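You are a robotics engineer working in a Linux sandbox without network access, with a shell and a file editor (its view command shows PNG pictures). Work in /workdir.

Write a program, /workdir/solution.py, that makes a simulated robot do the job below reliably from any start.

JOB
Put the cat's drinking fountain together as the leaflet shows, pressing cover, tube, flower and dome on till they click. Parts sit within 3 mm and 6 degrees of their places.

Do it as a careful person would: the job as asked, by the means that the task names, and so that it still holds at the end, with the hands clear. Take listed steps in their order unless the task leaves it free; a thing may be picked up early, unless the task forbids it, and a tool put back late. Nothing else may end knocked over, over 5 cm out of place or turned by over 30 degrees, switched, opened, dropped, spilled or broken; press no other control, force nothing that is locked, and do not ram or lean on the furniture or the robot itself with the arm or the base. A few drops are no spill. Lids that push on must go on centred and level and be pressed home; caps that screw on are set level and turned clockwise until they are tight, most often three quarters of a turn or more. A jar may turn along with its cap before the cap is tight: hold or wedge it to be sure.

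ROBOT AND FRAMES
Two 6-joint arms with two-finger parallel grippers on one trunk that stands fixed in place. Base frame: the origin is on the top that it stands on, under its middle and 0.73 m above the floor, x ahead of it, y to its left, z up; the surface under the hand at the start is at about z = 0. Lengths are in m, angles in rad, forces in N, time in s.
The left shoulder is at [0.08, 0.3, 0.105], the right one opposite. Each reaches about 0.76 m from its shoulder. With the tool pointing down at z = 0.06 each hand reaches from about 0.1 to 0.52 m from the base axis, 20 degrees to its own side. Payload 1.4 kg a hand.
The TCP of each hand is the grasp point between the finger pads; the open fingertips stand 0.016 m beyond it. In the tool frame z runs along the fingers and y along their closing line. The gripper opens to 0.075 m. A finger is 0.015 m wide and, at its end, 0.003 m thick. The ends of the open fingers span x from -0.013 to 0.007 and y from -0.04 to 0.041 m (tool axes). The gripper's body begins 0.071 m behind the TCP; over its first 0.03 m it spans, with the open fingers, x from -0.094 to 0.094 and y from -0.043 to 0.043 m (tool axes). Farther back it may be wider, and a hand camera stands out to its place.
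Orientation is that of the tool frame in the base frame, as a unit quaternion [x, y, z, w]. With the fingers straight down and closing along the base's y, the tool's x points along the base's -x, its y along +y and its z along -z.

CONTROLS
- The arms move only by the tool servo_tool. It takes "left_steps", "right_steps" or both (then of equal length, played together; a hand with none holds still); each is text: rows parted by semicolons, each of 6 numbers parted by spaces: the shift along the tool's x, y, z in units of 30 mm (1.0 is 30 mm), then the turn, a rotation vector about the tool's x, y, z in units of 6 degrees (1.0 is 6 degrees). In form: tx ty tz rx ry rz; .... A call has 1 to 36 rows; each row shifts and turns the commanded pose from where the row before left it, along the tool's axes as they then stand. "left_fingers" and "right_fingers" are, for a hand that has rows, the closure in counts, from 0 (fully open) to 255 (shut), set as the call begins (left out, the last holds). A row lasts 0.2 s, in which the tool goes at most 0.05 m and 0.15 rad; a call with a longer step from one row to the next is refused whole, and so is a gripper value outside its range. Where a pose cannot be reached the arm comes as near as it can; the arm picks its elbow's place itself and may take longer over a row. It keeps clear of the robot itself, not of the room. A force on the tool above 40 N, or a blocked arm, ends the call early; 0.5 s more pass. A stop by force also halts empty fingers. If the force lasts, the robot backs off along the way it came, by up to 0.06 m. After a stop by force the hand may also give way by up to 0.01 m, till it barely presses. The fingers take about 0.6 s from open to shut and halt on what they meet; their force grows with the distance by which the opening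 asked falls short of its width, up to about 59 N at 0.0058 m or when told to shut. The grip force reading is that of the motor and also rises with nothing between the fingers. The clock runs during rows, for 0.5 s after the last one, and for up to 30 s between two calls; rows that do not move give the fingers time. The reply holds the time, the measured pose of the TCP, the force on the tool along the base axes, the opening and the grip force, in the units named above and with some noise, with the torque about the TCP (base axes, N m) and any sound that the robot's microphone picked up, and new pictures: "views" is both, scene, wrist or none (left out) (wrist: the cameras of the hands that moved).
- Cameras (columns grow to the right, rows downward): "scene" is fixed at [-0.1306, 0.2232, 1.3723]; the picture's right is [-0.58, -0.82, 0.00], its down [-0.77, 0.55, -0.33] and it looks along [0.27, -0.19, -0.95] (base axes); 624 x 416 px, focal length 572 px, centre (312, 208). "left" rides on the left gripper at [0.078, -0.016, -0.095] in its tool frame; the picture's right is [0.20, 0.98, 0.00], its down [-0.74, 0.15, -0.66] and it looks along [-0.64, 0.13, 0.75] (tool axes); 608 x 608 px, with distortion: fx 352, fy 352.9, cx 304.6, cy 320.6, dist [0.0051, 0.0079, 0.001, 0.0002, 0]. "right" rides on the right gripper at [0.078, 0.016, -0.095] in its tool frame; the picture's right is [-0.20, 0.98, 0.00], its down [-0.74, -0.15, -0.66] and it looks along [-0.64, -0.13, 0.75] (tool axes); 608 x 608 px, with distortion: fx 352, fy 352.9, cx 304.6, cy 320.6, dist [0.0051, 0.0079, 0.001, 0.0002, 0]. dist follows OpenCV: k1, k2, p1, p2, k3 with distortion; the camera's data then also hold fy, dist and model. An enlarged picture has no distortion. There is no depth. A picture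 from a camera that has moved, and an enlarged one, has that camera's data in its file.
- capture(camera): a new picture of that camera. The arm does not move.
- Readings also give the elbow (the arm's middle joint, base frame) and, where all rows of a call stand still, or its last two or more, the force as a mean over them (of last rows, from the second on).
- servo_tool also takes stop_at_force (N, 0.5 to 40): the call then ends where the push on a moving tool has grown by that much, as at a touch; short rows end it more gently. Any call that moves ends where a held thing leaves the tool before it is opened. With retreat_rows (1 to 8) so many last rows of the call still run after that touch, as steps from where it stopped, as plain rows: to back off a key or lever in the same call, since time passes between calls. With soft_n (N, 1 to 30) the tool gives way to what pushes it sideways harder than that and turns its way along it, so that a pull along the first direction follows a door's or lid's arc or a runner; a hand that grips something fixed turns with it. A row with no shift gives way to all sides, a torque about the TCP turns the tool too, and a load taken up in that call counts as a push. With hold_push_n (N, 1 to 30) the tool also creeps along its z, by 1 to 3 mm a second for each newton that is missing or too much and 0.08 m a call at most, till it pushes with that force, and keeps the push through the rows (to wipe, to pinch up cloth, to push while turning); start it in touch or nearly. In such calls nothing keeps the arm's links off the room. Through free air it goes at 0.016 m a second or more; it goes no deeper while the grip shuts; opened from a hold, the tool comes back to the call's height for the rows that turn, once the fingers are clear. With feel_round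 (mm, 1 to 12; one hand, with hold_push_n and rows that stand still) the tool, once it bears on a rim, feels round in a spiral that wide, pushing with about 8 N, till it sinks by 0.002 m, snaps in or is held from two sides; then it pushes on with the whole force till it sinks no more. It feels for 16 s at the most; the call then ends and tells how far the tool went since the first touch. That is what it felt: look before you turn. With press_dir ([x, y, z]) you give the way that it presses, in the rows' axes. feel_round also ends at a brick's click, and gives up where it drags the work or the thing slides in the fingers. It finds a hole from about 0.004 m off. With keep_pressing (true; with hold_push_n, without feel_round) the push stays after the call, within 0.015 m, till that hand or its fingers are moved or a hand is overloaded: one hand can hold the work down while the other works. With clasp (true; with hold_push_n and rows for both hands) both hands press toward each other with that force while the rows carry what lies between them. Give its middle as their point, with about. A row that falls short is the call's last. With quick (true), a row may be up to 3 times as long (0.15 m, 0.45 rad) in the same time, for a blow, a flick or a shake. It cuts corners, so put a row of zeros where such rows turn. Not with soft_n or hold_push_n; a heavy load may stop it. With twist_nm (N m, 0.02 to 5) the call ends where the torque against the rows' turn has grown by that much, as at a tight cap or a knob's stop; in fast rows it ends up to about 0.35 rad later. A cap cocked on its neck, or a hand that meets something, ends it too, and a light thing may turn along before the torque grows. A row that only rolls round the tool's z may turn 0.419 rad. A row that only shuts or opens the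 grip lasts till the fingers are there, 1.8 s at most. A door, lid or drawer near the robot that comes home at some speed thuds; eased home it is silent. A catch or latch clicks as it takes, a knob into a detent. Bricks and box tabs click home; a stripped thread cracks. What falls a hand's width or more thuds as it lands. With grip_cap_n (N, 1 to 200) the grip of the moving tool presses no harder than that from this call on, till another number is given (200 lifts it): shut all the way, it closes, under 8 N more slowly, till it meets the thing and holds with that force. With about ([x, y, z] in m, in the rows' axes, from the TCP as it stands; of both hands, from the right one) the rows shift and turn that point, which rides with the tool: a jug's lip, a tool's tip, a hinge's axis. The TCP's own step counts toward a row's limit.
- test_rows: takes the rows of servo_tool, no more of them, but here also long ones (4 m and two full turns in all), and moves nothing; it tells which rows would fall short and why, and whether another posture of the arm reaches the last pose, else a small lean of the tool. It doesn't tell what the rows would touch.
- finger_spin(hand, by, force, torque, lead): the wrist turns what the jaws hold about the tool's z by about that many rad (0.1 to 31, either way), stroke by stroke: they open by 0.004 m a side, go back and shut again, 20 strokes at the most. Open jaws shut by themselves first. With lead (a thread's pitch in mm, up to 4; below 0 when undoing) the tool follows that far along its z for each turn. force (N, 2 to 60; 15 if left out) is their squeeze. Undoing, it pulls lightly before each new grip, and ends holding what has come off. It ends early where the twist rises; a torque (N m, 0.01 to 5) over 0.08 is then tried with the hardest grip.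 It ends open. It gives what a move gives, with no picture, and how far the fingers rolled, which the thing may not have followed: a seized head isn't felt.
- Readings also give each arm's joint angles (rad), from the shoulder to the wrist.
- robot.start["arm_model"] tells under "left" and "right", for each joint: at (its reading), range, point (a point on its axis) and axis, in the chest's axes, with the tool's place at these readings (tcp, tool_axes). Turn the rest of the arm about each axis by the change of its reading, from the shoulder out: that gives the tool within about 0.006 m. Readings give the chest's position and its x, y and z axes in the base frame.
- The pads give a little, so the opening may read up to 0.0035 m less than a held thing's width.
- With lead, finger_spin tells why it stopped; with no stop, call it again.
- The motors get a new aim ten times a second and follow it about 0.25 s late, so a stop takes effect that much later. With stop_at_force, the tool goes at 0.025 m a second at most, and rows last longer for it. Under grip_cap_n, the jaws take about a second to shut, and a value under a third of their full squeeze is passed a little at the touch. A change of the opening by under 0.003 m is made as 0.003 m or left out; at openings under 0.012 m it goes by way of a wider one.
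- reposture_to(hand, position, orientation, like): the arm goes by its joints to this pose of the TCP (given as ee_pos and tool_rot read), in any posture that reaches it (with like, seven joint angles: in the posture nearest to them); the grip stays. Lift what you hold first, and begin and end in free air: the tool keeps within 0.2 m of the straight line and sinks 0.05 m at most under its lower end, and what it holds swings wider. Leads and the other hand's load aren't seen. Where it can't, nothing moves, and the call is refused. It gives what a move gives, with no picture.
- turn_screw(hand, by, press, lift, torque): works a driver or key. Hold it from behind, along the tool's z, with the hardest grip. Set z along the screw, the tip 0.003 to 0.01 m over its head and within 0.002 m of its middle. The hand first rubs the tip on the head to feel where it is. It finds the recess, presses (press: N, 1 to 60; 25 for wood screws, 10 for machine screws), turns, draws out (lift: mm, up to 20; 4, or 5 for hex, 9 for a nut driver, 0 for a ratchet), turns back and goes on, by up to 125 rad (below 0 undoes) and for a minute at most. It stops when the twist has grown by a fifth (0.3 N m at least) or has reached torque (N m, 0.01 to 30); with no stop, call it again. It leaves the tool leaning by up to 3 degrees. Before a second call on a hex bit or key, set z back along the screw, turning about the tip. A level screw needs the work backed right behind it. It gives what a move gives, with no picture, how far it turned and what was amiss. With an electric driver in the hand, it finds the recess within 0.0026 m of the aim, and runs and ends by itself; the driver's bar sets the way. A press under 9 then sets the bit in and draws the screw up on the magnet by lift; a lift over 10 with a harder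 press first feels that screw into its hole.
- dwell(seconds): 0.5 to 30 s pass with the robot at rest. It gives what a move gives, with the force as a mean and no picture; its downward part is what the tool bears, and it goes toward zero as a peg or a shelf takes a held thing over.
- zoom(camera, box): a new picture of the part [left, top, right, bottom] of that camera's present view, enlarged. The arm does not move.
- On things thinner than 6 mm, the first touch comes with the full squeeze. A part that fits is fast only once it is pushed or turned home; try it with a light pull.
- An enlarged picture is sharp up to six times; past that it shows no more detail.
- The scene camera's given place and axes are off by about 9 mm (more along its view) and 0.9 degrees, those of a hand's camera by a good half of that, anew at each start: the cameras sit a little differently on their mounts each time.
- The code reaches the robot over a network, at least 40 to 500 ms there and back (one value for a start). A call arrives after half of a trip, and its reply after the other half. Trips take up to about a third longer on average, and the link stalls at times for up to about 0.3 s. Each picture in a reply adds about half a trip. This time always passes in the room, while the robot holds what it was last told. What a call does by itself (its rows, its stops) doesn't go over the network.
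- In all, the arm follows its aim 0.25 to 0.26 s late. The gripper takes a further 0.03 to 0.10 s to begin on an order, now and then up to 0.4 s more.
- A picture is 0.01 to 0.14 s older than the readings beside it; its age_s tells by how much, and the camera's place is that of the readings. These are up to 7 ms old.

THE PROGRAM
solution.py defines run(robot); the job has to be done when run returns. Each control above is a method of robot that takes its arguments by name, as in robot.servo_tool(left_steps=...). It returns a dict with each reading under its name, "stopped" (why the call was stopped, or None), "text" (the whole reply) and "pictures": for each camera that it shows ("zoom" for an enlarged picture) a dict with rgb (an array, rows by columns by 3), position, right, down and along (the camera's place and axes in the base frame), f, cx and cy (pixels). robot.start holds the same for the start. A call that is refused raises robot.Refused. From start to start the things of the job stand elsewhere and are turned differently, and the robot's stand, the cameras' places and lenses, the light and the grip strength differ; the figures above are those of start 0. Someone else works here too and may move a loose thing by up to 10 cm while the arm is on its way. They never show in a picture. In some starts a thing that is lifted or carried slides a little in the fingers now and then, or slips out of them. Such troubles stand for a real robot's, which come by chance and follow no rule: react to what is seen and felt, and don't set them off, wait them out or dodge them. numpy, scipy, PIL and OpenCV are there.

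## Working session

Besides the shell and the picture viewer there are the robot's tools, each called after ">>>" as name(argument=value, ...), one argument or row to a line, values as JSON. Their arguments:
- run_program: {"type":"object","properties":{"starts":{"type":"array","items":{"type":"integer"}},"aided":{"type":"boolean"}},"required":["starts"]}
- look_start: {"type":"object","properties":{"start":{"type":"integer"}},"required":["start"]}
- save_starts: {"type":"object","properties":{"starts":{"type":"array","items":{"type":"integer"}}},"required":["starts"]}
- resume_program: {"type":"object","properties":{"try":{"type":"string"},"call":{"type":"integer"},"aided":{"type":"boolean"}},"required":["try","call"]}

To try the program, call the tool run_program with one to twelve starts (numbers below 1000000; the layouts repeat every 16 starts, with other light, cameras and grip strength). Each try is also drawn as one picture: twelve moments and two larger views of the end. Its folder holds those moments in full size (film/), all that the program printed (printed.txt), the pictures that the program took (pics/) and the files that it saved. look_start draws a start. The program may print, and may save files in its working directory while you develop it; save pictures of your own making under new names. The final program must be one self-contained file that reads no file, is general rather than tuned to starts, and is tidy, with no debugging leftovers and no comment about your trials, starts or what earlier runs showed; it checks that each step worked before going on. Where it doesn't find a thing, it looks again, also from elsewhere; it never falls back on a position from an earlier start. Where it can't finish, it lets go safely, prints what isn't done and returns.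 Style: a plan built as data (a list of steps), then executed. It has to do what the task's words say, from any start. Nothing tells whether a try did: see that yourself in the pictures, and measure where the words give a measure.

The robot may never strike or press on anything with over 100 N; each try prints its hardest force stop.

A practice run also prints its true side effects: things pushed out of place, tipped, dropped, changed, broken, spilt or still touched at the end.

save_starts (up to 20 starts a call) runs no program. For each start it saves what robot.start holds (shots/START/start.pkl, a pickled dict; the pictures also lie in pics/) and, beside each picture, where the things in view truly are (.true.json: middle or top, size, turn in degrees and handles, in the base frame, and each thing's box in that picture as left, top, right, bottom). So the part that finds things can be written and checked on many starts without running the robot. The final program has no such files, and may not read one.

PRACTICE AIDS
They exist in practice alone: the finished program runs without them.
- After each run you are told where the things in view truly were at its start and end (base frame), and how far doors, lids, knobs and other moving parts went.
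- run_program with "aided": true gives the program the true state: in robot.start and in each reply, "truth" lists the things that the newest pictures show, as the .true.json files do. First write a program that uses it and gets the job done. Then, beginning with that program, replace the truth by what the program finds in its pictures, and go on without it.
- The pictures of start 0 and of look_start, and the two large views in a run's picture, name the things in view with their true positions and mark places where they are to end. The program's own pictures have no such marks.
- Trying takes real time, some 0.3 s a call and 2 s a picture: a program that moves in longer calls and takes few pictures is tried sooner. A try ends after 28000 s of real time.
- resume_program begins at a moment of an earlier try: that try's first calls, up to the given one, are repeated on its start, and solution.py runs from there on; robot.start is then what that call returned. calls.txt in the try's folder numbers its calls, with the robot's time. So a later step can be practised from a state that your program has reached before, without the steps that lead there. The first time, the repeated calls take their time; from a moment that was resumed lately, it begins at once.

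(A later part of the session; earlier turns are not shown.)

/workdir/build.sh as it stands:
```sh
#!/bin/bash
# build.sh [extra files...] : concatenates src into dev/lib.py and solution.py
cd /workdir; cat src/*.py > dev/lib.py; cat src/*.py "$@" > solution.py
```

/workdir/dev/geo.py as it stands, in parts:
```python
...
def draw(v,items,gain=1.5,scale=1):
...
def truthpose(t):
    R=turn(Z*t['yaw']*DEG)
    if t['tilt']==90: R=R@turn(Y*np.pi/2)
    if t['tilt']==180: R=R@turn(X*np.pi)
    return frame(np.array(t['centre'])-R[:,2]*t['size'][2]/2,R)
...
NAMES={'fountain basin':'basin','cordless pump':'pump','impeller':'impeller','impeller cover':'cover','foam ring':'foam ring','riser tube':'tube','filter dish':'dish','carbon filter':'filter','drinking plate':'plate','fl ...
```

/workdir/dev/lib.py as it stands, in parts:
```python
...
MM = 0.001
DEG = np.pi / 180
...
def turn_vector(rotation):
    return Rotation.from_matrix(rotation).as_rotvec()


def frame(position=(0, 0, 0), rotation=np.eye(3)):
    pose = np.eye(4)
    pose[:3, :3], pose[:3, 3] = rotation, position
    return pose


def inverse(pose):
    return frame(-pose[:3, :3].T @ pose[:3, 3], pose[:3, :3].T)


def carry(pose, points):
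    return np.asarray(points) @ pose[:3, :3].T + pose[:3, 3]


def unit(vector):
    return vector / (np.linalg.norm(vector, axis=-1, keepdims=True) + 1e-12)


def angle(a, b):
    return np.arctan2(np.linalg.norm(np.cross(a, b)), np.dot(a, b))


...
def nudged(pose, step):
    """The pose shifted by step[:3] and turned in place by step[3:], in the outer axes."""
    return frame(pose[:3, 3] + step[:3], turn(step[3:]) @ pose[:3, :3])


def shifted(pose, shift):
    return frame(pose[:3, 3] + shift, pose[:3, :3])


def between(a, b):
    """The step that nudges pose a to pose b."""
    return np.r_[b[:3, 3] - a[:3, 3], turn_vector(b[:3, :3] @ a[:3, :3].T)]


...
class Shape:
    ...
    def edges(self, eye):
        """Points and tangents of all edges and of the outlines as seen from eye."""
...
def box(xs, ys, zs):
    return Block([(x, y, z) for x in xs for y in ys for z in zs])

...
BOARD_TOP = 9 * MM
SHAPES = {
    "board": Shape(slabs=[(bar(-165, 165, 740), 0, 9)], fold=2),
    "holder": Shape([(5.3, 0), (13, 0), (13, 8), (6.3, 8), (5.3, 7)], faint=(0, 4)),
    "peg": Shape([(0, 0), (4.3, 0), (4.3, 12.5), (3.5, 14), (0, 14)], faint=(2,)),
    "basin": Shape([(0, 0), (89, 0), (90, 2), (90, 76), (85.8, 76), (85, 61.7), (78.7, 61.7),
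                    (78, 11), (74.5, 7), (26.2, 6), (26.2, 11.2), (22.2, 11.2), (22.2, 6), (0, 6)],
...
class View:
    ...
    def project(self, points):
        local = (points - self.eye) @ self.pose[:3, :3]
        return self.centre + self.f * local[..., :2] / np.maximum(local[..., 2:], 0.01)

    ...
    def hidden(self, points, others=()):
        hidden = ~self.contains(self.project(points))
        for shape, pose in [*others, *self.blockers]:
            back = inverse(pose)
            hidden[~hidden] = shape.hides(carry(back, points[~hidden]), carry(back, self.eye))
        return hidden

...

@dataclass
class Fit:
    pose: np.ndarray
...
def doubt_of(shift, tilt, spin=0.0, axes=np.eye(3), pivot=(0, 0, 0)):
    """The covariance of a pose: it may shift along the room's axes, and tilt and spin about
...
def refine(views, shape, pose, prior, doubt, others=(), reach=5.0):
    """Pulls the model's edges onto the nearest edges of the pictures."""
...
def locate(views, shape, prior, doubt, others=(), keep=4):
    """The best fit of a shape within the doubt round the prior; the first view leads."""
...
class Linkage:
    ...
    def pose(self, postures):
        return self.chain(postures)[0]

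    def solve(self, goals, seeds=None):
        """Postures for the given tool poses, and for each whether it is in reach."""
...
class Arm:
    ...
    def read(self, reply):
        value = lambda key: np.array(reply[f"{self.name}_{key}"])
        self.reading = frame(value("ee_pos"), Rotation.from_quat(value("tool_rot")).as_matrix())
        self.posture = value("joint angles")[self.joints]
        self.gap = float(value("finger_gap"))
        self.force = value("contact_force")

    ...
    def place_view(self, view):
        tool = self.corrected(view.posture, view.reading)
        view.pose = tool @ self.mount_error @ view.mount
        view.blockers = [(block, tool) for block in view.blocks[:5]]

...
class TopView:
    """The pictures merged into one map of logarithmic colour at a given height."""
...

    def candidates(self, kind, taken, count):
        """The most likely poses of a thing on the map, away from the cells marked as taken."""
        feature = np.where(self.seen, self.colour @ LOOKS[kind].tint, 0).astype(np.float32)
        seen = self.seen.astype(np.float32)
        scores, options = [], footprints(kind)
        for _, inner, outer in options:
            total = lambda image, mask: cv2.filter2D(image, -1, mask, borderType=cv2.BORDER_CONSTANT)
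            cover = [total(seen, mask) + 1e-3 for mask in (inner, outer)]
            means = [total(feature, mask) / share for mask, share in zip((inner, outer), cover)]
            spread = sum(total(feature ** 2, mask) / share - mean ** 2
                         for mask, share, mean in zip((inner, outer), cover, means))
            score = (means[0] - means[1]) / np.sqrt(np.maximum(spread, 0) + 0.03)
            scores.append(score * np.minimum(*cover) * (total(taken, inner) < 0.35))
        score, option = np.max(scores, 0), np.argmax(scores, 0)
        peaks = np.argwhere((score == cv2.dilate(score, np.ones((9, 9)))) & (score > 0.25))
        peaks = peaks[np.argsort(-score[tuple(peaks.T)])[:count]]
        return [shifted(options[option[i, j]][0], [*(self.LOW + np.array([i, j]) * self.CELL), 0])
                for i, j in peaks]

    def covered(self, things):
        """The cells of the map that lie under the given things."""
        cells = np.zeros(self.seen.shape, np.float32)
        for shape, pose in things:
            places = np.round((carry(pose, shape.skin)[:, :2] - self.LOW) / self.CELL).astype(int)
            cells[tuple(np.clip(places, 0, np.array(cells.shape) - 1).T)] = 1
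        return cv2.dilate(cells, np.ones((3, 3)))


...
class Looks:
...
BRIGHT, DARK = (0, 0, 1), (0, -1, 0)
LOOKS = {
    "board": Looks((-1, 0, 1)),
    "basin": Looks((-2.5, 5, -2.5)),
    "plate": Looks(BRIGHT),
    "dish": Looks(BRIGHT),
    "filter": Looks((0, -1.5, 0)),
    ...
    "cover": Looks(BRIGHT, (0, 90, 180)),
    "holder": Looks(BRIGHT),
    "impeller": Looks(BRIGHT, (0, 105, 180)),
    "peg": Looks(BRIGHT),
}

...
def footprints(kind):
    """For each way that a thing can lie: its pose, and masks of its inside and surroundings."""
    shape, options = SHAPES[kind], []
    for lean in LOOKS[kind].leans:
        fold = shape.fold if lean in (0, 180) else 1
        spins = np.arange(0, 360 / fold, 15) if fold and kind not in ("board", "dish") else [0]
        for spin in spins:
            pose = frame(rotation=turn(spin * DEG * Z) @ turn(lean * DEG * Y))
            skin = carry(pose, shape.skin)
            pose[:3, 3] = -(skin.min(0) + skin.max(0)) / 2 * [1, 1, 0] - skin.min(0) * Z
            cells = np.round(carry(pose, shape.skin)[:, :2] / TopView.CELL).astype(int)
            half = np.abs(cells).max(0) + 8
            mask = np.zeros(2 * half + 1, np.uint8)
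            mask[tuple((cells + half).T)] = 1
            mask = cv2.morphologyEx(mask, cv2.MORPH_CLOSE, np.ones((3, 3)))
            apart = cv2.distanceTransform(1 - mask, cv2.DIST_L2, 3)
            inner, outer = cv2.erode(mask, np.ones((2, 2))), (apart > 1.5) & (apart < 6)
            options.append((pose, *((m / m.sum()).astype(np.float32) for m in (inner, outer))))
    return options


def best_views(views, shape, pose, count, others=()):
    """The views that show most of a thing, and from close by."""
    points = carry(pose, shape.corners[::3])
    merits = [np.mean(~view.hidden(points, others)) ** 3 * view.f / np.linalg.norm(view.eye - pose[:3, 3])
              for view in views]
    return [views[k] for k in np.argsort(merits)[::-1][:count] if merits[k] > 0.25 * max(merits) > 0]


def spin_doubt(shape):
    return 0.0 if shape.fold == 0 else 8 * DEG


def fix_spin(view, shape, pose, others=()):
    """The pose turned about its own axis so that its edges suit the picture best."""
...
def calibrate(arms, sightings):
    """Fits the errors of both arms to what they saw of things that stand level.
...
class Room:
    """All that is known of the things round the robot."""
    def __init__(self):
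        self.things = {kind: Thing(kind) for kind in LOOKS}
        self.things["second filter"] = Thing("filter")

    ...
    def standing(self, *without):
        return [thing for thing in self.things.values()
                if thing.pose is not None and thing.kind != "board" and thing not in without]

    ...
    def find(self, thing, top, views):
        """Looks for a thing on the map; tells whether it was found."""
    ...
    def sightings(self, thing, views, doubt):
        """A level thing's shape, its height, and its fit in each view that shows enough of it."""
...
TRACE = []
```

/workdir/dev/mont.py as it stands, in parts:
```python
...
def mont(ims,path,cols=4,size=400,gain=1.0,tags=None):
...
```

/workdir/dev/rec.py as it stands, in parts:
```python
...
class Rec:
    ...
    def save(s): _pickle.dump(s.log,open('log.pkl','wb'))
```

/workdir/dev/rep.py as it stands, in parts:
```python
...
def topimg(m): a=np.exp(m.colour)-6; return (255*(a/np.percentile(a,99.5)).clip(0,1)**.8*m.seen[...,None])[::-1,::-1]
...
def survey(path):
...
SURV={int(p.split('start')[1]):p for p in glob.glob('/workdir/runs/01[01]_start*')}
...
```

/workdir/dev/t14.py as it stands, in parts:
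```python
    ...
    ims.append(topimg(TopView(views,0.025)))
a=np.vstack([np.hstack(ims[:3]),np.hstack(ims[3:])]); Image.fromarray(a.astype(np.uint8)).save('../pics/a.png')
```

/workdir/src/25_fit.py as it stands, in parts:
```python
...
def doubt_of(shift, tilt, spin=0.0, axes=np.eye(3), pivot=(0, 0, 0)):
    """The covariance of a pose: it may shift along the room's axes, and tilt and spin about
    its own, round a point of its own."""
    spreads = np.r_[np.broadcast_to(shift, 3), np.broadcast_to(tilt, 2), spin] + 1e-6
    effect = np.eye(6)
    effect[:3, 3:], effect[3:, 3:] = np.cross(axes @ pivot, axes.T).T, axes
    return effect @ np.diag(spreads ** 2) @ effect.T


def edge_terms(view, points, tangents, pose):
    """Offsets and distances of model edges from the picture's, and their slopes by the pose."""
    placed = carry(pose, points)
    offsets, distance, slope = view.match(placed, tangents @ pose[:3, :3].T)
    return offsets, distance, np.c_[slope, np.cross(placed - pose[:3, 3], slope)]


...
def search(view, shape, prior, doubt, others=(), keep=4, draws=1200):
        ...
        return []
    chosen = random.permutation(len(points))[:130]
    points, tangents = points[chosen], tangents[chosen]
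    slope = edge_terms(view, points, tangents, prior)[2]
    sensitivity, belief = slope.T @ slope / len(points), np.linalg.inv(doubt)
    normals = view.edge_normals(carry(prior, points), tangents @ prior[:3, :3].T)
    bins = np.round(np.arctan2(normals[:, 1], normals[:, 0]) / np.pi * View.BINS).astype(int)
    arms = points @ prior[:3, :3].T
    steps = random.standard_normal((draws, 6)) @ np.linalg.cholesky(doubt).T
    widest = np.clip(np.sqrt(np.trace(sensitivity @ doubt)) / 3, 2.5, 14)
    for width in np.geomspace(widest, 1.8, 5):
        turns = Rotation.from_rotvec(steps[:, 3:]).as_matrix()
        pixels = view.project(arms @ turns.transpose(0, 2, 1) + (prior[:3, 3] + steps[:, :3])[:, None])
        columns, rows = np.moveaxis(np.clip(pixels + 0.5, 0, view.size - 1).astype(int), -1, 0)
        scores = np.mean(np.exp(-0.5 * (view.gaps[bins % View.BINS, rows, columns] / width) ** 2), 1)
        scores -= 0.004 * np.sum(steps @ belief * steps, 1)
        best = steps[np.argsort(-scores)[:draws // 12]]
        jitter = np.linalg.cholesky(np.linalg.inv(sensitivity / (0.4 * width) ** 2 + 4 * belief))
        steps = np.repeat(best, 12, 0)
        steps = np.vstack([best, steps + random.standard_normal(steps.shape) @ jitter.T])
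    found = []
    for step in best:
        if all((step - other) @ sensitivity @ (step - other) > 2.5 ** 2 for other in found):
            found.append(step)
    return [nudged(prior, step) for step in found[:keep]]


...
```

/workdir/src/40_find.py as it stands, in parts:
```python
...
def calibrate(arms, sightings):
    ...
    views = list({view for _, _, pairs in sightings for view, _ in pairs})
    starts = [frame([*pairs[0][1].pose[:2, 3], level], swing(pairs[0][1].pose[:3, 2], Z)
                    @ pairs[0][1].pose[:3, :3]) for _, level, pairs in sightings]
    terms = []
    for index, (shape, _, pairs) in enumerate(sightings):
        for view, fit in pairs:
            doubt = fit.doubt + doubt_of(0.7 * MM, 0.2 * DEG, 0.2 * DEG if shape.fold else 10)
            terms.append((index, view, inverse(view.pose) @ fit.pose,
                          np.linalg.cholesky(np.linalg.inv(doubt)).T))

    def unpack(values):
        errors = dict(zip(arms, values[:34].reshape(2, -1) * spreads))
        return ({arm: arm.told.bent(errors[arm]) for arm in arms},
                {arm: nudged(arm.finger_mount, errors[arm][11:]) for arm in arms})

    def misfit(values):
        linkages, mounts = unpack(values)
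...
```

```bash
cd /workdir; cat > dev/t18.py <<'EOF'
from rep import *
import lib,sys
def understand(arms,views,verbose=False):
    room=Room(); b=room['basin']; top=TopView(views,.085); best=None
    for g in top.candidates('basin',top.covered([]),3):
        b.pose=shifted(g,Z*BOARD_TOP); s=room.sightings(b,views,doubt_of([.014,.014,.008],2.5*DEG))
        if best is None or len(s[2])>len(best[2]): best=s
        if len(s[2])>5: break
    calibrate(arms,[best])
    for v in views: v.arm.place_view(v)
    room.find(b,TopView(views,.085),views); top=TopView(views,.01); room.find(room['board'],top,views); top=TopView(views,.025)
    for k in ('plate','dish','filter','second filter'): room.find(room[k],top,views)
    print([k for k,t in room.things.items() if t.pose is not None])
    S=[room.sightings(t,views,doubt_of(.004,.8*DEG,spin_doubt(t.shape)/8)) for t in [room['board']]+room.standing() if t.pose is not None and t.pose[2,2]>np.cos(2*DEG)]
    print([len(x[2]) for x in S])
    calibrate(arms,[x for x in S if len(x[2])>1])
    for v in views: v.arm.place_view(v)
    room.find(b,TopView(views,.085),views); top=TopView(views,.025); lib.TRACE.clear()
    for k,t in sorted(room.things.items(),key=lambda kt:list(LOOKS).index(kt[1].kind)):
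        if k!='basin': room.find(t,top,views)
    return room,top
def report(room,tr):
    for k,t in room.things.items():
        ts=[x for x in tr if NAMES.get(x['name'])==t.kind]; c=' '.join('%.2f'%f.support for kk,g,f in lib.TRACE if kk==t.kind and f)
        if t.pose is None: print('  ',k,'MISSING',c,[x['centre'] for x in ts]); continue
        if not ts: print('  ',k,t.middle*1000,c); continue
        x=min(ts,key=lambda x:np.linalg.norm(x['centre']-t.middle)); e=(t.middle-x['centre'])*1000; dt=angle(t.pose[:3,2],Z)/DEG-x['tilt']
        if t.kind=='board': e[2]+=7.5
        print('  ',k,e.round(1),'tilt',x['tilt'],round(dt,1),c,'<<<<<<' if np.abs(e).max()>5 or abs(dt)>8 else '')
if __name__=='__main__':
  ims=[]
  for s in [int(a) for a in sys.argv[1:]] or sorted(SURV):
    arms,views,tr=survey(SURV[s]); t=time.time(); room,top=understand(list(arms.values()),views); print(s,time.time()-t); report(room,tr); ims.append(topimg(top))
  mont(ims,'../pics/a.png',cols=3,size=500)
EOF
./build.sh; cd dev; export OMP_NUM_THREADS=1; python t18.py
```

```text
['board', 'basin', 'plate', 'dish', 'filter', 'second filter']
[19, 10, 6, 7, 6]
0 39.758216381073
   board [ 1.2  1.8 -0.1] tilt 0 0.1 0.83 
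   basin [ 0.8 -2.7 -1.4] tilt 0 0.4  
   plate [ 0.8 -2.6  0.8] tilt 0 0.4 0.90 
   dish [ 0.5  0.  -0.1] tilt 0 0.3 0.81 
   filter [-0.6  0.9 -0.1] tilt 0 0.4 0.76 0.62 0.14 0.32 0.13 0.22 
   pump [-0.2  0.  -3.6] tilt 22 152.4 0.24 0.64 0.32 0.36 0.34 <<<<<<
   foam ring [-1.   0.5  0. ] tilt 13 -0.1 0.86 
   dome [-0.5 -0.1  1.9] tilt 0 1.7 0.72 
   flower [-1.   0.3  0.6] tilt 0 0.6 0.87 
   tube [-0.6 -0.7  0.4] tilt 90 0.0 0.86 
   cover [ 0.2 -1.1  0.8] tilt 0 0.1 0.32 0.72 
   holder MISSING 0.18 0.14 0.23 0.23 0.24 []
   impeller MISSING 0.33 0.21 0.22 0.24 0.21 [[0.284, -0.184, 0.021]]
   peg [39.18 11.52  3.94] 0.28 0.45 0.23 0.33 0.24
   second filter [-1.  -2.  -0.4] tilt 0 1.9 0.76 0.62 0.14 0.32 0.13 0.22 
['board', 'basin', 'plate', 'dish', 'filter', 'second filter']
[20, 10, 6, 6, 4, 4]
2 39.095625162124634
   board [-1.2 -1.2 -1.4] tilt 0 0.2 0.76 
   basin [ 1.2 -2.9 -1.8] tilt 0 0.4  
   plate [ 0.4 -2.8  0.1] tilt 0 0.3 0.87 
   dish [-0.3  1.6  0.1] tilt 0 0.1 0.78 
   filter [-1.4  1.1  0.8] tilt 0 0.3 0.14 0.32 0.66 0.16 0.30 0.63 0.14 0.32 0.16 0.30 
   pump [-1.7 -0.3 -3.5] tilt 0 179.8 0.82 <<<<<<
   foam ring [-0.4 -3.3 -1.8] tilt 0 0.3 0.84 
   dome [-1.1 -2.4  2.9] tilt 0 0.7 0.69 
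   flower [-2.  -0.9 -0.8] tilt 0 0.5 0.85 
   tube [-0.4 -2.2 -1.1] tilt 90 2.6 0.86 
   cover [-1.1 -2.  -0.7] tilt 0 0.8 0.38 0.31 0.19 0.75 
   holder MISSING 0.38 0.18 0.23 0.24 0.26 []
   impeller MISSING 0.36 0.15 0.17 0.21 0.21 [[0.255, 0.052, 0.021]]
   peg [217.32 -78.17  28.92] 0.18 0.18 0.90
   second filter [-0.1 -3.7  2.1] tilt 0 1.2 0.14 0.32 0.66 0.16 0.30 0.63 0.14 0.32 0.16 0.30 
['board', 'basin', 'plate', 'dish', 'filter', 'second filter']
[22, 10, 7, 7, 5]
7 46.01254415512085
   board [-2.1 -0.2 -1.1] tilt 0 0.2 0.88 
   basin [-0.4  1.3 -1. ] tilt 0 0.3  
   plate [ 0.4 -1.1  0.1] tilt 0 0.1 0.91 
   dish [-1.1  2.5 -0.8] tilt 0 0.1 0.83 
   filter [-3.5  1.5 -1.9] tilt 0 0.7 0.64 0.62 0.30 0.17 0.24 0.30 0.17 0.24 0.59 0.30 
   pump [-1.1  0.5 -1.8] tilt 0 179.4 0.80 <<<<<<
   foam ring [-0.9  0.1 -0. ] tilt 0 0.7 0.87 
   dome [-1.2 -1.3  1.5] tilt 0 0.8 0.67 0.33 0.48 0.20 0.31 
   flower MISSING 0.17 0.21 0.09 0.11 0.05 [[0.156, 0.202, 0.019]]
   tube [-2.4 -0.7  0.8] tilt 90 -0.5 0.14 0.87 
   cover [-2.   0.1  1.2] tilt 0 0.5 0.75 
   holder MISSING 0.28 0.23 0.39 0.17 0.27 []
   impeller MISSING 0.20 0.23 0.12 0.16 0.31 [[0.113, 0.12, 0.012]]
   peg [149.9  206.04  31.23] 0.43 0.23 0.35 0.21 0.10
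   second filter [-3.5  0.4  3. ] tilt 0 2.4 0.64 0.62 0.30 0.17 0.24 0.30 0.17 0.24 0.59 0.30 
['board', 'basin', 'plate', 'dish', 'filter', 'second filter']
[23, 10, 6, 6, 6]
10 41.50179648399353
   board [-3.  -0.3 -1. ] tilt 0 0.4 0.90 
   basin [ 0.9 -2.5 -1.2] tilt 0 0.4  
   plate [ 0.3 -2.5  0.5] tilt 0 0.1 0.89 
   dish [-0.1  0.7 -0.7] tilt 0 0.1 0.82 
   filter [-0.1 -1.9  1. ] tilt 0 0.9 0.70 0.14 0.53 0.25 0.17 0.16 
   pump [ 0.9  1.1 -2.1] tilt 0 179.1 0.85 <<<<<<
   foam ring [-1.5 -1.6 -0.4] tilt 0 0.2 0.87 
   dome [-2.6 -5.  -0.5] tilt 20 -14.7 0.55 0.20 0.47 0.27 0.11 <<<<<<
   flower [-0.7 -1.4  1.1] tilt 0 0.6 0.19 0.84 
   tube [-0.7  0.1  1.3] tilt 90 -0.3 0.91 
   cover MISSING 0.28 0.23 0.33 0.20 0.36 [[0.25, -0.054, 0.021]]
   holder MISSING 0.20 0.27 0.14 0.34 0.20 []
   impeller MISSING 0.22 0.22 0.17 0.21 0.23 [[0.17, 0.122, 0.021]]
   peg [219.72 -75.66  23.98] 0.24 0.91
   second filter [-0.4 -0.7  0.9] tilt 0 1.8 0.70 0.14 0.53 0.25 0.17 0.16 
['board', 'basin', 'plate', 'dish', 'filter', 'second filter']
[21, 10, 6, 6, 6]
11 44.57411813735962
   board [-0.5  1.  -1.2] tilt 0 0.3 0.94 
   basin [ 1.4  0.7 -0.9] tilt 0 0.4  
   plate [-0.5  0.5  0.5] tilt 0 0.1 0.88 
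   dish [ 0.7  2.2 -0.5] tilt 0 0.1 0.82 
   filter [-1.4  1.2  2. ] tilt 0 3.4 0.66 0.18 0.15 0.14 0.27 0.61 0.18 0.15 0.14 0.13 
   pump [-0.3  0.9 -1.7] tilt 0 179.3 0.70 <<<<<<
   foam ring [0.3 1.3 0.5] tilt 0 0.2 0.91 
   dome [-1.4  2.   1.7] tilt 0 0.6 0.68 0.40 0.52 0.23 0.17 
   flower MISSING 0.13 0.20 0.11 0.15 0.21 [[0.249, 0.26, 0.022]]
   tube [-0.1 -0.4  0.2] tilt 78 21.0 0.83 <<<<<<
   cover [-1.4  0.3  1.6] tilt 0 0.4 0.24 0.76 
   holder MISSING 0.13 0.24 0.17 0.22 0.25 []
   impeller MISSING 0.26 0.25 0.24 0.18 0.04 [[0.167, -0.193, 0.021]]
   peg [216.12 -24.79  32.82] 0.21 0.90
   second filter [-0.7 -0.6  0.7] tilt 0 0.4 0.66 0.18 0.15 0.14 0.27 0.61 0.18 0.15 0.14 0.13 
['board', 'basin', 'plate', 'dish', 'filter', 'second filter']
[23, 10, 7, 9, 9]
12 44.00010967254639
   board [-0.6  0.2 -1.7] tilt 0 0.2 0.94 
   basin [ 0.2  1.  -0.3] tilt 0 0.3  
   plate [-0.6 -1.5  0.5] tilt 0 0.2 0.90 
   dish [0.3 2.  0. ] tilt 7 -0.3 0.82 
   filter [-1.7 -0.4  0.2] tilt 0 1.1 0.69 0.57 0.22 0.12 0.19 0.30 
   pump [  13.2 -183.4   -5.1] tilt 0 178.3 0.79 <<<<<<
   foam ring [  -4.1 -244.6   16.9] tilt 0 110.4 0.43 0.33 0.36 0.53 0.41 <<<<<<
   dome [-2.9  2.7  4.1] tilt 0 2.7 0.71 
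   flower [-1.5  1.  -0.5] tilt 0 0.9 0.15 0.13 0.06 0.08 0.84 
   tube [-1.5  0.5  0.4] tilt 90 0.6 0.36 0.36 0.88 
   cover [-0.4  0.5  1.8] tilt 0 0.4 0.74 
   holder MISSING 0.24 0.15 0.16 0.26 0.20 []
   impeller MISSING 0.21 0.26 0.26 0.18 0.16 [[0.108, 0.162, 0.012]]
   peg [216.21 -77.13  29.57] 0.35 0.19 0.52 0.91
   second filter [-0.9 -0.9  0.9] tilt 0 2.3 0.69 0.57 0.22 0.12 0.19 0.30 
```

View /workdir/pics/a.png

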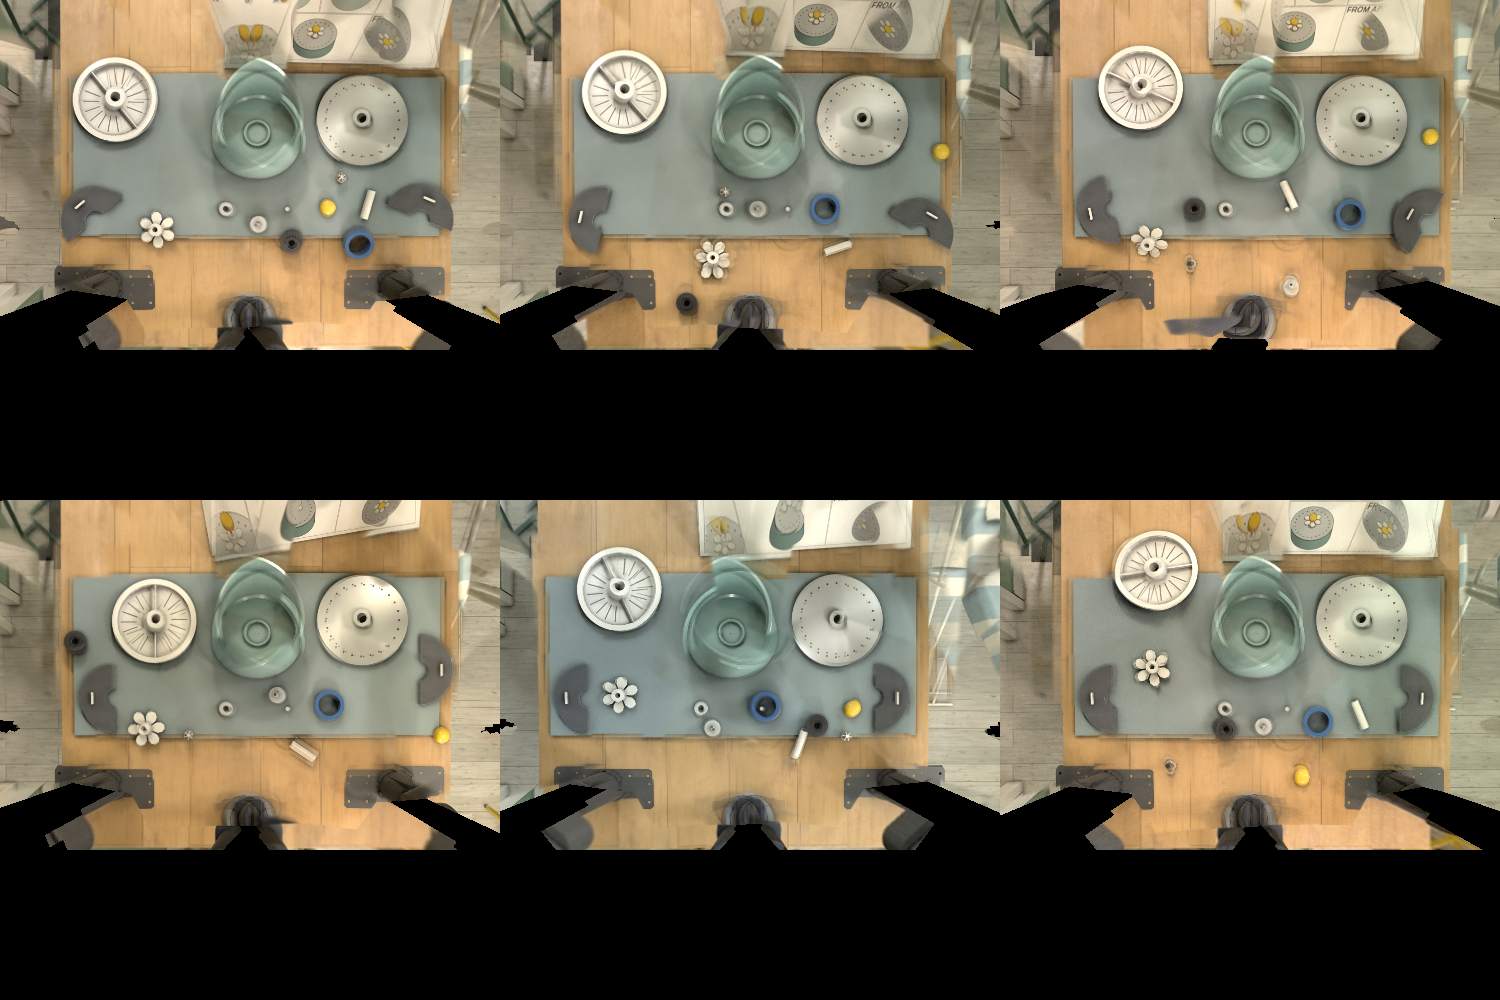

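```bash
cd /workdir/dev; cat > t19.py <<'EOF'
from t18 import *
for s in sorted(SURV):
    arms,views,tr=survey(SURV[s]); room,top=understand(list(arms.values()),views)
    for a in arms.values(): a.robot=None
    for v in views: v.__dict__.pop('gaps',None)
    pickle.dump((arms,views,tr,room),open(f'/tmp/u{s}.pkl','wb'))
EOF
export OMP_NUM_THREADS=1; python t19.py >/dev/null
cat > t20.py <<'EOF'
from t18 import *
ims=[]
for s in (2,10,12,7):
    arms,views,tr,room=pickle.load(open(f'/tmp/u{s}.pkl','rb'))
    B=room['board'].pose
    T={NAMES[t['name']]:t for t in tr if t['name'] in NAMES}
    for k,P in (('peg',B@frame([-.108,-.065,.009])),('holder',B@frame([-.108,.065,.009])),('pump',truthpose(T['pump'])),('impeller',truthpose(T['impeller']))):
        for v in best_views(views,SHAPES[k],P,2):
            c=v.project(P[:3,3]+Z*.01).astype(int); a=draw(v,[(SHAPES[k],P)] if k!='impeller' else [],1.2,4); c=c*4
            ims.append(a[max(c[1]-160,0):c[1]+160,max(c[0]-160,0):c[0]+160])
mont(ims,'../pics/a.png',cols=8,size=200)
EOF
python t20.py
```

```text
(no output)
```

View /workdir/pics/a.png

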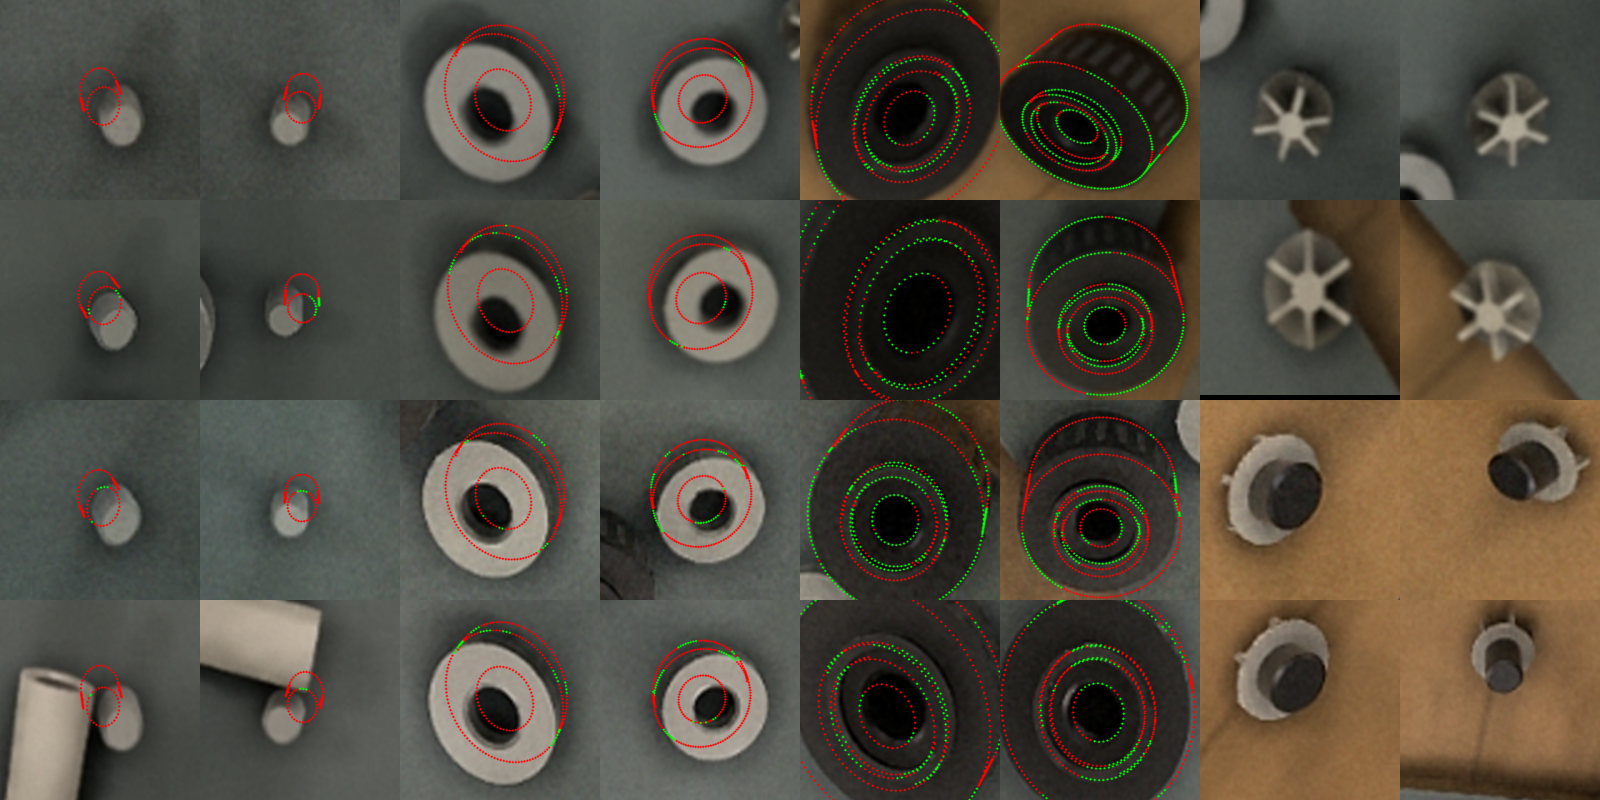

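```bash
cd /workdir/dev; cat > t21.py <<'EOF'
from t18 import *
for s in sorted(SURV):
    arms,views,tr,room=pickle.load(open(f'/tmp/u{s}.pkl','rb'))
    B=room['board'].pose; out=[]
    for k,P in (('peg',B@frame([-.110,-.065,.009])),('holder',B@frame([-.110,.065,.009]))):
        vs=best_views(views,SHAPES[k],P,5); f=locate(vs,SHAPES[k],P,doubt_of([.003,.003,.001],.001))
        out+=[k,carry(inverse(B),f.pose[:3,3])*1000,round(f.support,2)]
    print(s,*out,turn_vector(B[:3,:3])/DEG)
EOF
python t21.py; grep -E "drying|basin|leaflet" ../all.txt | awk '{print $1,$2,$3,$4,$5,$9}' | sort | uniq -c | sort -rn | head -30
```

```text
0 peg [-110.49  -61.64   12.07] 0.57 holder [-109.56   57.46   10.07] 0.45 [-0.02 -0.12  0.17]
2 peg [-107.91  -59.65   10.95] 0.65 holder [-107.43   59.85   11.75] 0.44 [-0.16  0.15  0.2 ]
7 peg [-106.48  -59.49    9.71] 0.61 holder [-106.51   59.91   10.44] 0.51 [-0.21  0.01  0.26]
10 peg [-106.02  -60.27    9.41] 0.59 holder [-105.07   59.17   10.06] 0.46 [-0.17  0.4   0.12]
11 peg [-107.94  -59.91   10.33] 0.57 holder [-107.56   61.18    9.17] 0.47 [-0.27  0.16  0.07]
12 peg [-108.05  -60.31   10.75] 0.62 holder [-107.96   59.54   10.25] 0.49 [-0.07  0.16 -0.2 ]
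     14 fountain basin [0.375, -0.015, 0.047] -90.0
     14 drying board [0.33, -0.015, 0.012] -90.0
      2 fountain basin [0.375, 0.035, 0.047] -90.0
      2 drying board [0.33, 0.035, 0.012] -90.0
      2 badge stand leaflet [0.175, -0.309, 0.265]
      1 hub leaflet [0.61, -0.309, -0.207] -180.0
      1 fountain leaflet [0.664, -0.116, 0.133] -80.0
      1 fountain leaflet [0.656, -0.092, 0.133] -100.0
      1 fountain leaflet [0.65, -0.127, 0.133] -84.0
      1 fountain leaflet [0.648, -0.155, 0.133] -91.0
      1 fountain leaflet [0.642, -0.152, 0.133] -82.0
      1 fountain leaflet [0.642, -0.106, 0.133] -86.0
      1 fountain leaflet [0.64, -0.133, 0.133] -86.0
      1 fountain leaflet [0.639, -0.169, 0.133] -92.0
      1 fountain leaflet [0.638, -0.129, 0.133] -99.0
      1 fountain leaflet [0.633, -0.16, 0.133] -90.0
      1 fountain leaflet [0.632, -0.186, 0.133] -91.0
      1 fountain leaflet [0.632, -0.134, 0.133] -93.0
      1 fountain leaflet [0.63, -0.128, 0.133] -89.0
      1 fountain leaflet [0.616, -0.181, 0.133] -87.0
      1 fountain leaflet [0.615, -0.164, 0.133] -91.0
      1 fountain leaflet [0.605, -0.138, 0.133] -89.0
```

```bash
cd /workdir; python - <<'EOF'
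import re
s=open('src/40_find.py').read()
a=s.index('    def candidates('); b=s.index('    def covered(')
s=s[:a]+'''    def feature(self, tint):
        """The map in one mix of its colours; with no tint, how much each cell stands out."""
        if tint:
            return np.where(self.seen, self.colour @ tint, 0).astype(np.float32)
        levels = np.clip(self.colour * 45, 0, 255).astype(np.uint8)
        usual = cv2.medianBlur(levels, 17)
        odd = np.linalg.norm(levels.astype(np.float32) - usual, axis=2) / 45
        return cv2.blur(odd, (2, 2)) * self.seen

    def candidates(self, kind, taken, count):
        """The most likely places of a thing, away from the cells marked as taken: for each
        its score and, for every way that the thing can lie, its best pose there."""
        def total(image, mask):
            return cv2.filter2D(image, -1, mask, borderType=cv2.BORDER_CONSTANT)

        feature, seen = self.feature(LOOKS[kind].tint), self.seen.astype(np.float32)
        scores, (leans, poses, masks) = [], footprints(kind)
        for pair in masks:
            cover = [total(seen, mask) + 1e-3 for mask in pair]
            means = [total(feature, mask) / share for mask, share in zip(pair, cover)]
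            spread = sum(total(feature ** 2, mask) / share - mean ** 2
                         for mask, share, mean in zip(pair, cover, means))
            score = (means[0] - means[1]) / np.sqrt(np.maximum(spread, 0) + 0.03)
            scores.append(score * np.minimum(*cover) * (total(taken, pair[0]) < 0.35))
        scores = np.array(scores)
        score = scores.max(0)
        peaks = np.argwhere((score == cv2.dilate(score, np.ones((9, 9)))) & (score > 0.25))
        found = []
        for i, j in peaks[np.argsort(-score[tuple(peaks.T)])[:count]]:
            place = [*(self.LOW + np.array([i, j]) * self.CELL), 0]
            best = [np.argmax(scores[:, i, j] + 99 * (leans == lean)) for lean in LOOKS[kind].leans]
            found.append((score[i, j], [shifted(poses[k], place) for k in best]))
        return found

'''+s[b:]
a=s.index('    def covered('); b=s.index('@dataclass\nclass Looks')
s=s[:a]+'''    def covered(self, points):
        """The cells of the map that lie under the given points or off the table."""
        cells = np.zeros(self.seen.shape, np.float32)
        places = np.round((points[:, :2] - self.LOW) / self.CELL).astype(int)
        cells[tuple(np.clip(places, 0, np.array(cells.shape) - 1).T)] = 1
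        cells[:20], cells[-30:], cells[:, :15], cells[:, -8:] = 1, 1, 1, 1
        return cv2.morphologyEx(cells, cv2.MORPH_CLOSE, np.ones((5, 5)))


'''+s[b:]
s=s.replace('''    "holder": Looks(BRIGHT),
    "impeller": Looks(BRIGHT, (0, 105, 180)),
    "peg": Looks(BRIGHT),
''','''    "impeller": Looks((), (0, 105, 180)),
''')
s=s.replace('''    """For each way that a thing can lie: its pose, and masks of its inside and surroundings."""
    shape, options = SHAPES[kind], []''','''    """For each way that a thing can lie: its lean, its pose, and masks of its inside and of
    its surroundings."""
    shape, leans, poses, masks = SHAPES[kind], [], [], []''')
s=s.replace('''            options.append((pose, *((m / m.sum()).astype(np.float32) for m in (inner, outer))))
    return options''','''            leans.append(lean)
            poses.append(pose)
            masks.append([(part / part.sum()).astype(np.float32) for part in (inner, outer)])
    return np.array(leans), poses, masks''')
open('src/40_find.py','w').write(s)
EOF
cat >> src/25_fit.py <<'EOF'


def fuse(prior, doubt, fits):
    """The pose that agrees best with several independent fits."""
    weights = [np.linalg.inv(fit.doubt) for fit in fits]
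    knowledge = np.linalg.inv(doubt) + sum(weights)
    pull = sum(weight @ between(prior, fit.pose) for weight, fit in zip(weights, fits))
    return Fit(nudged(prior, np.linalg.solve(knowledge, pull)),
               np.mean([fit.support for fit in fits]), np.mean([fit.count for fit in fits]),
               np.linalg.inv(knowledge))
EOF
cat > src/45_room.py <<'EOF'


# ---------------------------------------------------------------- what stands where

@dataclass(eq=False)
class Thing:
    kind: str
    pose: np.ndarray = None         # None while it is not known, or the thing is in a hand
    fitted: bool = False            # whether it has been built into the fountain

    @property
    def shape(self):
        return SHAPES[self.kind]

    @property
    def middle(self):
        return carry(self.pose, Z * self.shape.height / 2)


BOARD_STUDS = {"holder": (-108 * MM, 60 * MM, BOARD_TOP), "peg": (-108 * MM, -60 * MM, BOARD_TOP)}
ROBOT_FEET = [box((-50, 50), (-50, 50), (0, 400))] + [
    box(xs, side * np.array(ys), zs) for side in (-1, 1)
    for xs, ys, zs in [((20, 104), (190, 395), (0, 12)), ((15, 100), (260, 340), (0, 120))]]


@lru_cache(None)
def robot_feet():
    return np.vstack([block.skin(5 * MM) for block in ROBOT_FEET])


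class Room:
    """All that is known of the things round the robot."""

    def __init__(self):
        self.things = {}
        for kind in LOOKS:
            for name in ("first filter", "second filter") if kind == "filter" else (kind,):
                self.things[name] = Thing(kind)
        self.board, self.basin = self.things.pop("board"), self.things["basin"]

    def __getitem__(self, name):
        return self.things[name]

    def standing(self, *without):
        return [thing for thing in self.things.values()
                if thing.pose is not None and thing not in without]

    def solids(self, *without):
        studs = BOARD_STUDS.items() if self.board.pose is not None else ()
        return ([(thing.shape, thing.pose) for thing in self.standing(*without)]
                + [(SHAPES[kind], self.board.pose @ frame(place)) for kind, place in studs])

    def cloud(self, *without):
        """Points all over everything that stands in the room."""
        return np.vstack([robot_feet()] + [carry(pose, shape.skin)
                                           for shape, pose in self.solids(*without)])

    def floor(self, points):
        """The height of the table or the board under each point."""
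        if self.board.pose is None:
            return np.full(len(points), BOARD_TOP)
        local = np.abs(carry(inverse(self.board.pose), points)[:, :2])
        return BOARD_TOP * np.all(local < self.board.shape.corners.max(0)[:2], 1)

    def resting(self, shape, pose):
        """The poses in which a thing may rest there: level, or tipped over the board's edge."""
        skin = carry(pose, shape.skin[::7])
        high = self.floor(skin) > 0
        steps = [np.zeros(3)]
        if 0.1 < high.mean() < 0.97:
            axis = unit(np.cross(Z, skin[~high].mean(0) - skin[high].mean(0)))
            steps += [axis * share * min(30 * DEG, BOARD_TOP / shape.radius) for share in (0.5, 0.9)]
        poses, middle = [], frame(skin.mean(0))
        for step in steps:
            tipped = nudged(middle, np.r_[0, 0, 0, step]) @ inverse(middle) @ pose
            points = carry(tipped, shape.skin[::7])
            poses.append(shifted(tipped, Z * np.max(self.floor(points) - points[:, 2])))
        return poses

    def examine(self, thing, guess, views, shift=6 * MM, tilt=4 * DEG):
        """Fits a thing near a guessed pose in up to three views; None if none shows the place."""
        shape, others = thing.shape, self.solids(thing)
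        chosen = best_views(views, shape, guess, 3, others)
        if not chosen:
            return None
        pivot = Z * shape.height * (0.8 if guess[2, 2] > 0.5 else 0.5)
        doubt = doubt_of([shift, shift, 3 * MM], tilt, spin_doubt(shape), guess[:3, :3], pivot)
        fits = [locate(chosen[:1], shape, guess, doubt, others)]
        if shape.fold > 1 and thing is not self.board:
            guess = fix_spin(chosen[0], shape, fits[0].pose, others)
            fits = [refine(chosen[:1], shape, guess, guess, doubt, others)]
        for view in chosen[1:]:
            last = fits[-1]
            slack = doubt_of(2.2 * MM, 0.5 * DEG, spin_doubt(shape) / 16, last.pose[:3, :3])
            fits.append(locate([view], shape, last.pose, last.doubt + slack, others, keep=2))
        weights = [3, 2, 1][:len(fits)]
        return Fit(fits[-1].pose, np.average([fit.support for fit in fits], weights=weights),
                   np.average([fit.count for fit in fits], weights=weights), fits[-1].doubt)

    def best_way(self, thing, guesses, views):
        """Of the guessed ways for a thing to lie at one place, the one that explains most edges."""
        if thing is self.board:
            return self.examine(thing, guesses[0], views, tilt=0.3 * DEG)
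        fits = [self.examine(thing, pose, views, tilt=min(6 * DEG, 1.5 * MM / thing.shape.radius))
                for guess in guesses for pose in self.resting(thing.shape, guess)]
        return max(filter(None, fits), key=lambda fit: (fit.support - 0.25) * fit.count, default=None)

    def find(self, thing, top, views):
        """Looks for a thing on the map; tells whether it was found."""
        thing.pose, best, most = None, None, 0.42
        for score, guesses in top.candidates(thing.kind, top.covered(self.cloud()), 4):
            fit = self.best_way(thing, guesses, views)
            TRACE.append((thing.kind, guesses[0], score, fit))
            if fit and fit.support + 0.03 * min(score, 3) > most:
                best, most = fit, fit.support + 0.03 * min(score, 3)
            if most > 0.7:
                break
        thing.pose = best and best.pose
        return best is not None

    def sightings(self, thing, views, doubt):
        """A level thing's shape, its height, and its fit in each view that shows enough of it."""
        shape, others, pairs = thing.shape, self.solids(thing), []
        points = carry(thing.pose, shape.fixed_edges[::8, :3] * MM)
        for view in views:
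            if np.mean(~view.hidden(points, others)) > (0.12 if thing is self.board else 0.6):
                fit = locate([view], shape, thing.pose, doubt, others, keep=2)
                pairs += [(view, fit)] * (fit.support > 0.5)
        return shape, 0 if thing is self.board else self.floor(thing.pose[None, :3, 3])[0], pairs


TRACE = []
EOF
./build.sh; cd dev; cat > t22.py <<'EOF'
from rep import *
import lib,sys
def report(room,tr):
    for k,t in room.things.items():
        ts=[x for x in tr if NAMES.get(x['name'])==t.kind]
        if not ts: continue
        c=' '.join('%.1f/%.2f%s'%(sc,f.support,'*'*any(np.linalg.norm(g[:2,3]-x['centre'][:2])<.015 for x in ts)) for kk,g,sc,f in lib.TRACE if kk==t.kind and f)
        if t.pose is None: print('  ',k,'MISSING',c); continue
        x=min(ts,key=lambda x:np.linalg.norm(x['centre']-t.middle)); e=(t.middle-x['centre'])*1000; dt=angle(t.pose[:3,2],Z)/DEG-x['tilt']
        bad=np.abs(e).max()>5 or abs(dt)>8
        if bad or k in('impeller','pump','dome'): print('  ',k,e.round(1),'tilt',x['tilt'],round(dt,1),c,'<<<<<<' if bad else '')
if __name__=='__main__':
  for s in [int(a) for a in sys.argv[1:]] or sorted(SURV):
    arms,views,tr,old=pickle.load(open(f'/tmp/u{s}.pkl','rb')); t=time.time(); lib.TRACE.clear()
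    room=Room(); room.board.pose=old.things['board'].pose; room.basin.pose=old.things['basin'].pose; top=TopView(views,.025)
    for k,th in room.things.items():
        if k!='basin': room.find(th,top,views)
    print(s,time.time()-t); report(room,tr)
EOF
export OMP_NUM_THREADS=1; python t22.py 0 2 7 > /tmp/o1 & python t22.py 10 11 12 >/tmp/o2; wait; cat /tmp/o1 /tmp/o2
```

```text
0 26.22491979598999
   pump [  -0.8 -135.    -2.7] tilt 22 145.1 2.6/0.63 <<<<<<
   dome [-0.1 -0.2  1.7] tilt 0 5.7 3.0/0.78* 
   impeller [151.8 455.3  19.8] tilt 0 122.6 2.3/0.51 2.0/0.21 1.8/0.20 1.7/0.43 <<<<<<
2 25.686607122421265
   pump [-3.2  0.5 -3.5] tilt 0 0.3 2.1/0.75* 
   dome [-1.  -3.   3.4] tilt 0 7.7 2.8/0.74* 
   impeller MISSING 2.0/0.26 1.9/0.35 1.7/0.37 1.7/0.23
7 27.30737543106079
   pump [-1.4  0.3  0.3] tilt 0 0.3 1.9/0.80* 
   dome [-1.8 -1.2  2.6] tilt 0 4.2 2.9/0.67* 
   flower MISSING 1.0/0.16 0.8/0.22 0.8/0.10 0.7/0.14
   impeller [-129.   254.3    0.7] tilt 180 -155.9 1.9/0.25 1.7/0.18 1.5/0.36 1.4/0.45 <<<<<<Traceback (most recent call last):
  File "/workdir/dev/t22.py", line 17, in <module>
    if k!='basin': room.find(th,top,views)
                   ~~~~~~~~~^^^^^^^^^^^^^^
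  File "/workdir/dev/lib.py", line 1053, in find
    fit = self.best_way(thing, guesses, views)
  File "/workdir/dev/lib.py", line 1045, in best_way
    fits = [self.examine(thing, pose, views, tilt=min(6 * DEG, 1.5 * MM / thing.shape.radius))
            ~~~~~~~~~~~~^^^^^^^^^^^^^^^^^^^^^^^^^^^^^^^^^^^^^^^^^^^^^^^^^^^^^^^^^^^^^^^^^^^^^^
  File "/workdir/dev/lib.py", line 1029, in examine
    fits = [locate(chosen[:1], shape, guess, doubt, others)]
            ~~~~~~^^^^^^^^^^^^^^^^^^^^^^^^^^^^^^^^^^^^^^^^^
  File "/workdir/dev/lib.py", line 483, in locate
    starts = search(views[0], shape, prior, doubt, others, keep) or [prior]
             ~~~~~~^^^^^^^^^^^^^^^^^^^^^^^^^^^^^^^^^^^^^^^^^^^^^
  File "/workdir/dev/lib.py", line 471, in search
    jitter = np.linalg.cholesky(np.linalg.inv(sensitivity / (0.4 * width) ** 2 + 4 * belief))
    r = gufunc(a, signature=signature)
    raise LinAlgError("Matrix is not positive definite")
numpy.linalg.LinAlgError: Matrix is not positive definite
```

```bash
cd /workdir; python - <<'EOF'
s=open('src/25_fit.py').read()
s=s.replace("spin] + 1e-6","spin] + 2e-5")
s=s.replace("@ np.linalg.cholesky(doubt).T","@ root(doubt)")
s=s.replace("jitter = np.linalg.cholesky(np.linalg.inv(sensitivity / (0.4 * width) ** 2 + 4 * belief))","jitter = root(np.linalg.inv(sensitivity / (0.4 * width) ** 2 + 4 * belief))")
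s=s.replace("@ jitter.T])","@ jitter])")
s=s.replace('''def edge_terms(''','''def root(matrix):
    """The symmetric square root of a covariance or of its inverse."""
    values, vectors = np.linalg.eigh(matrix)
    return vectors * np.sqrt(np.maximum(values, 0)) @ vectors.T


def edge_terms(''')
open('src/25_fit.py','w').write(s)
s=open('src/40_find.py').read()
s=s.replace("np.linalg.cholesky(np.linalg.inv(doubt)).T","root(np.linalg.inv(doubt))")
open('src/40_find.py','w').write(s)
EOF
./build.sh; cd dev; cat > t23.py <<'EOF'
from rep import *
ims=[]
for s in (7,11):
    arms,views,tr,room0=pickle.load(open(f'/tmp/u{s}.pkl','rb')); top=TopView(views,.025)
    room=Room(); room.board.pose=room0.things['board'].pose
    for k,k0 in (('basin',)*2,('plate',)*2,('dish',)*2,('first filter','filter'),('second filter',)*2,('pump',)*2,('tube',)*2,('cover',)*2,('dome',)*2,('foam ring',)*2): room[k].pose=room0.things[k0].pose
    tk=top.covered(room.cloud())
    f=top.feature((0,0,1)); f=(f-3.5)*130; g=top.feature(())*300
    for x in (f,g):
        a=np.dstack([x,x,x]).clip(0,255); a[...,0]=np.maximum(a[...,0],tk*120); ims.append(a[20:240][::-1,::-1])
a=np.vstack([np.hstack(ims[:2]),np.hstack(ims[2:])]).astype(np.uint8); Image.fromarray(cv2.resize(a,None,fx=1.5,fy=1.5)).save('../pics/a.png')
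EOF
python t23.py
```

```text
(no output)
```

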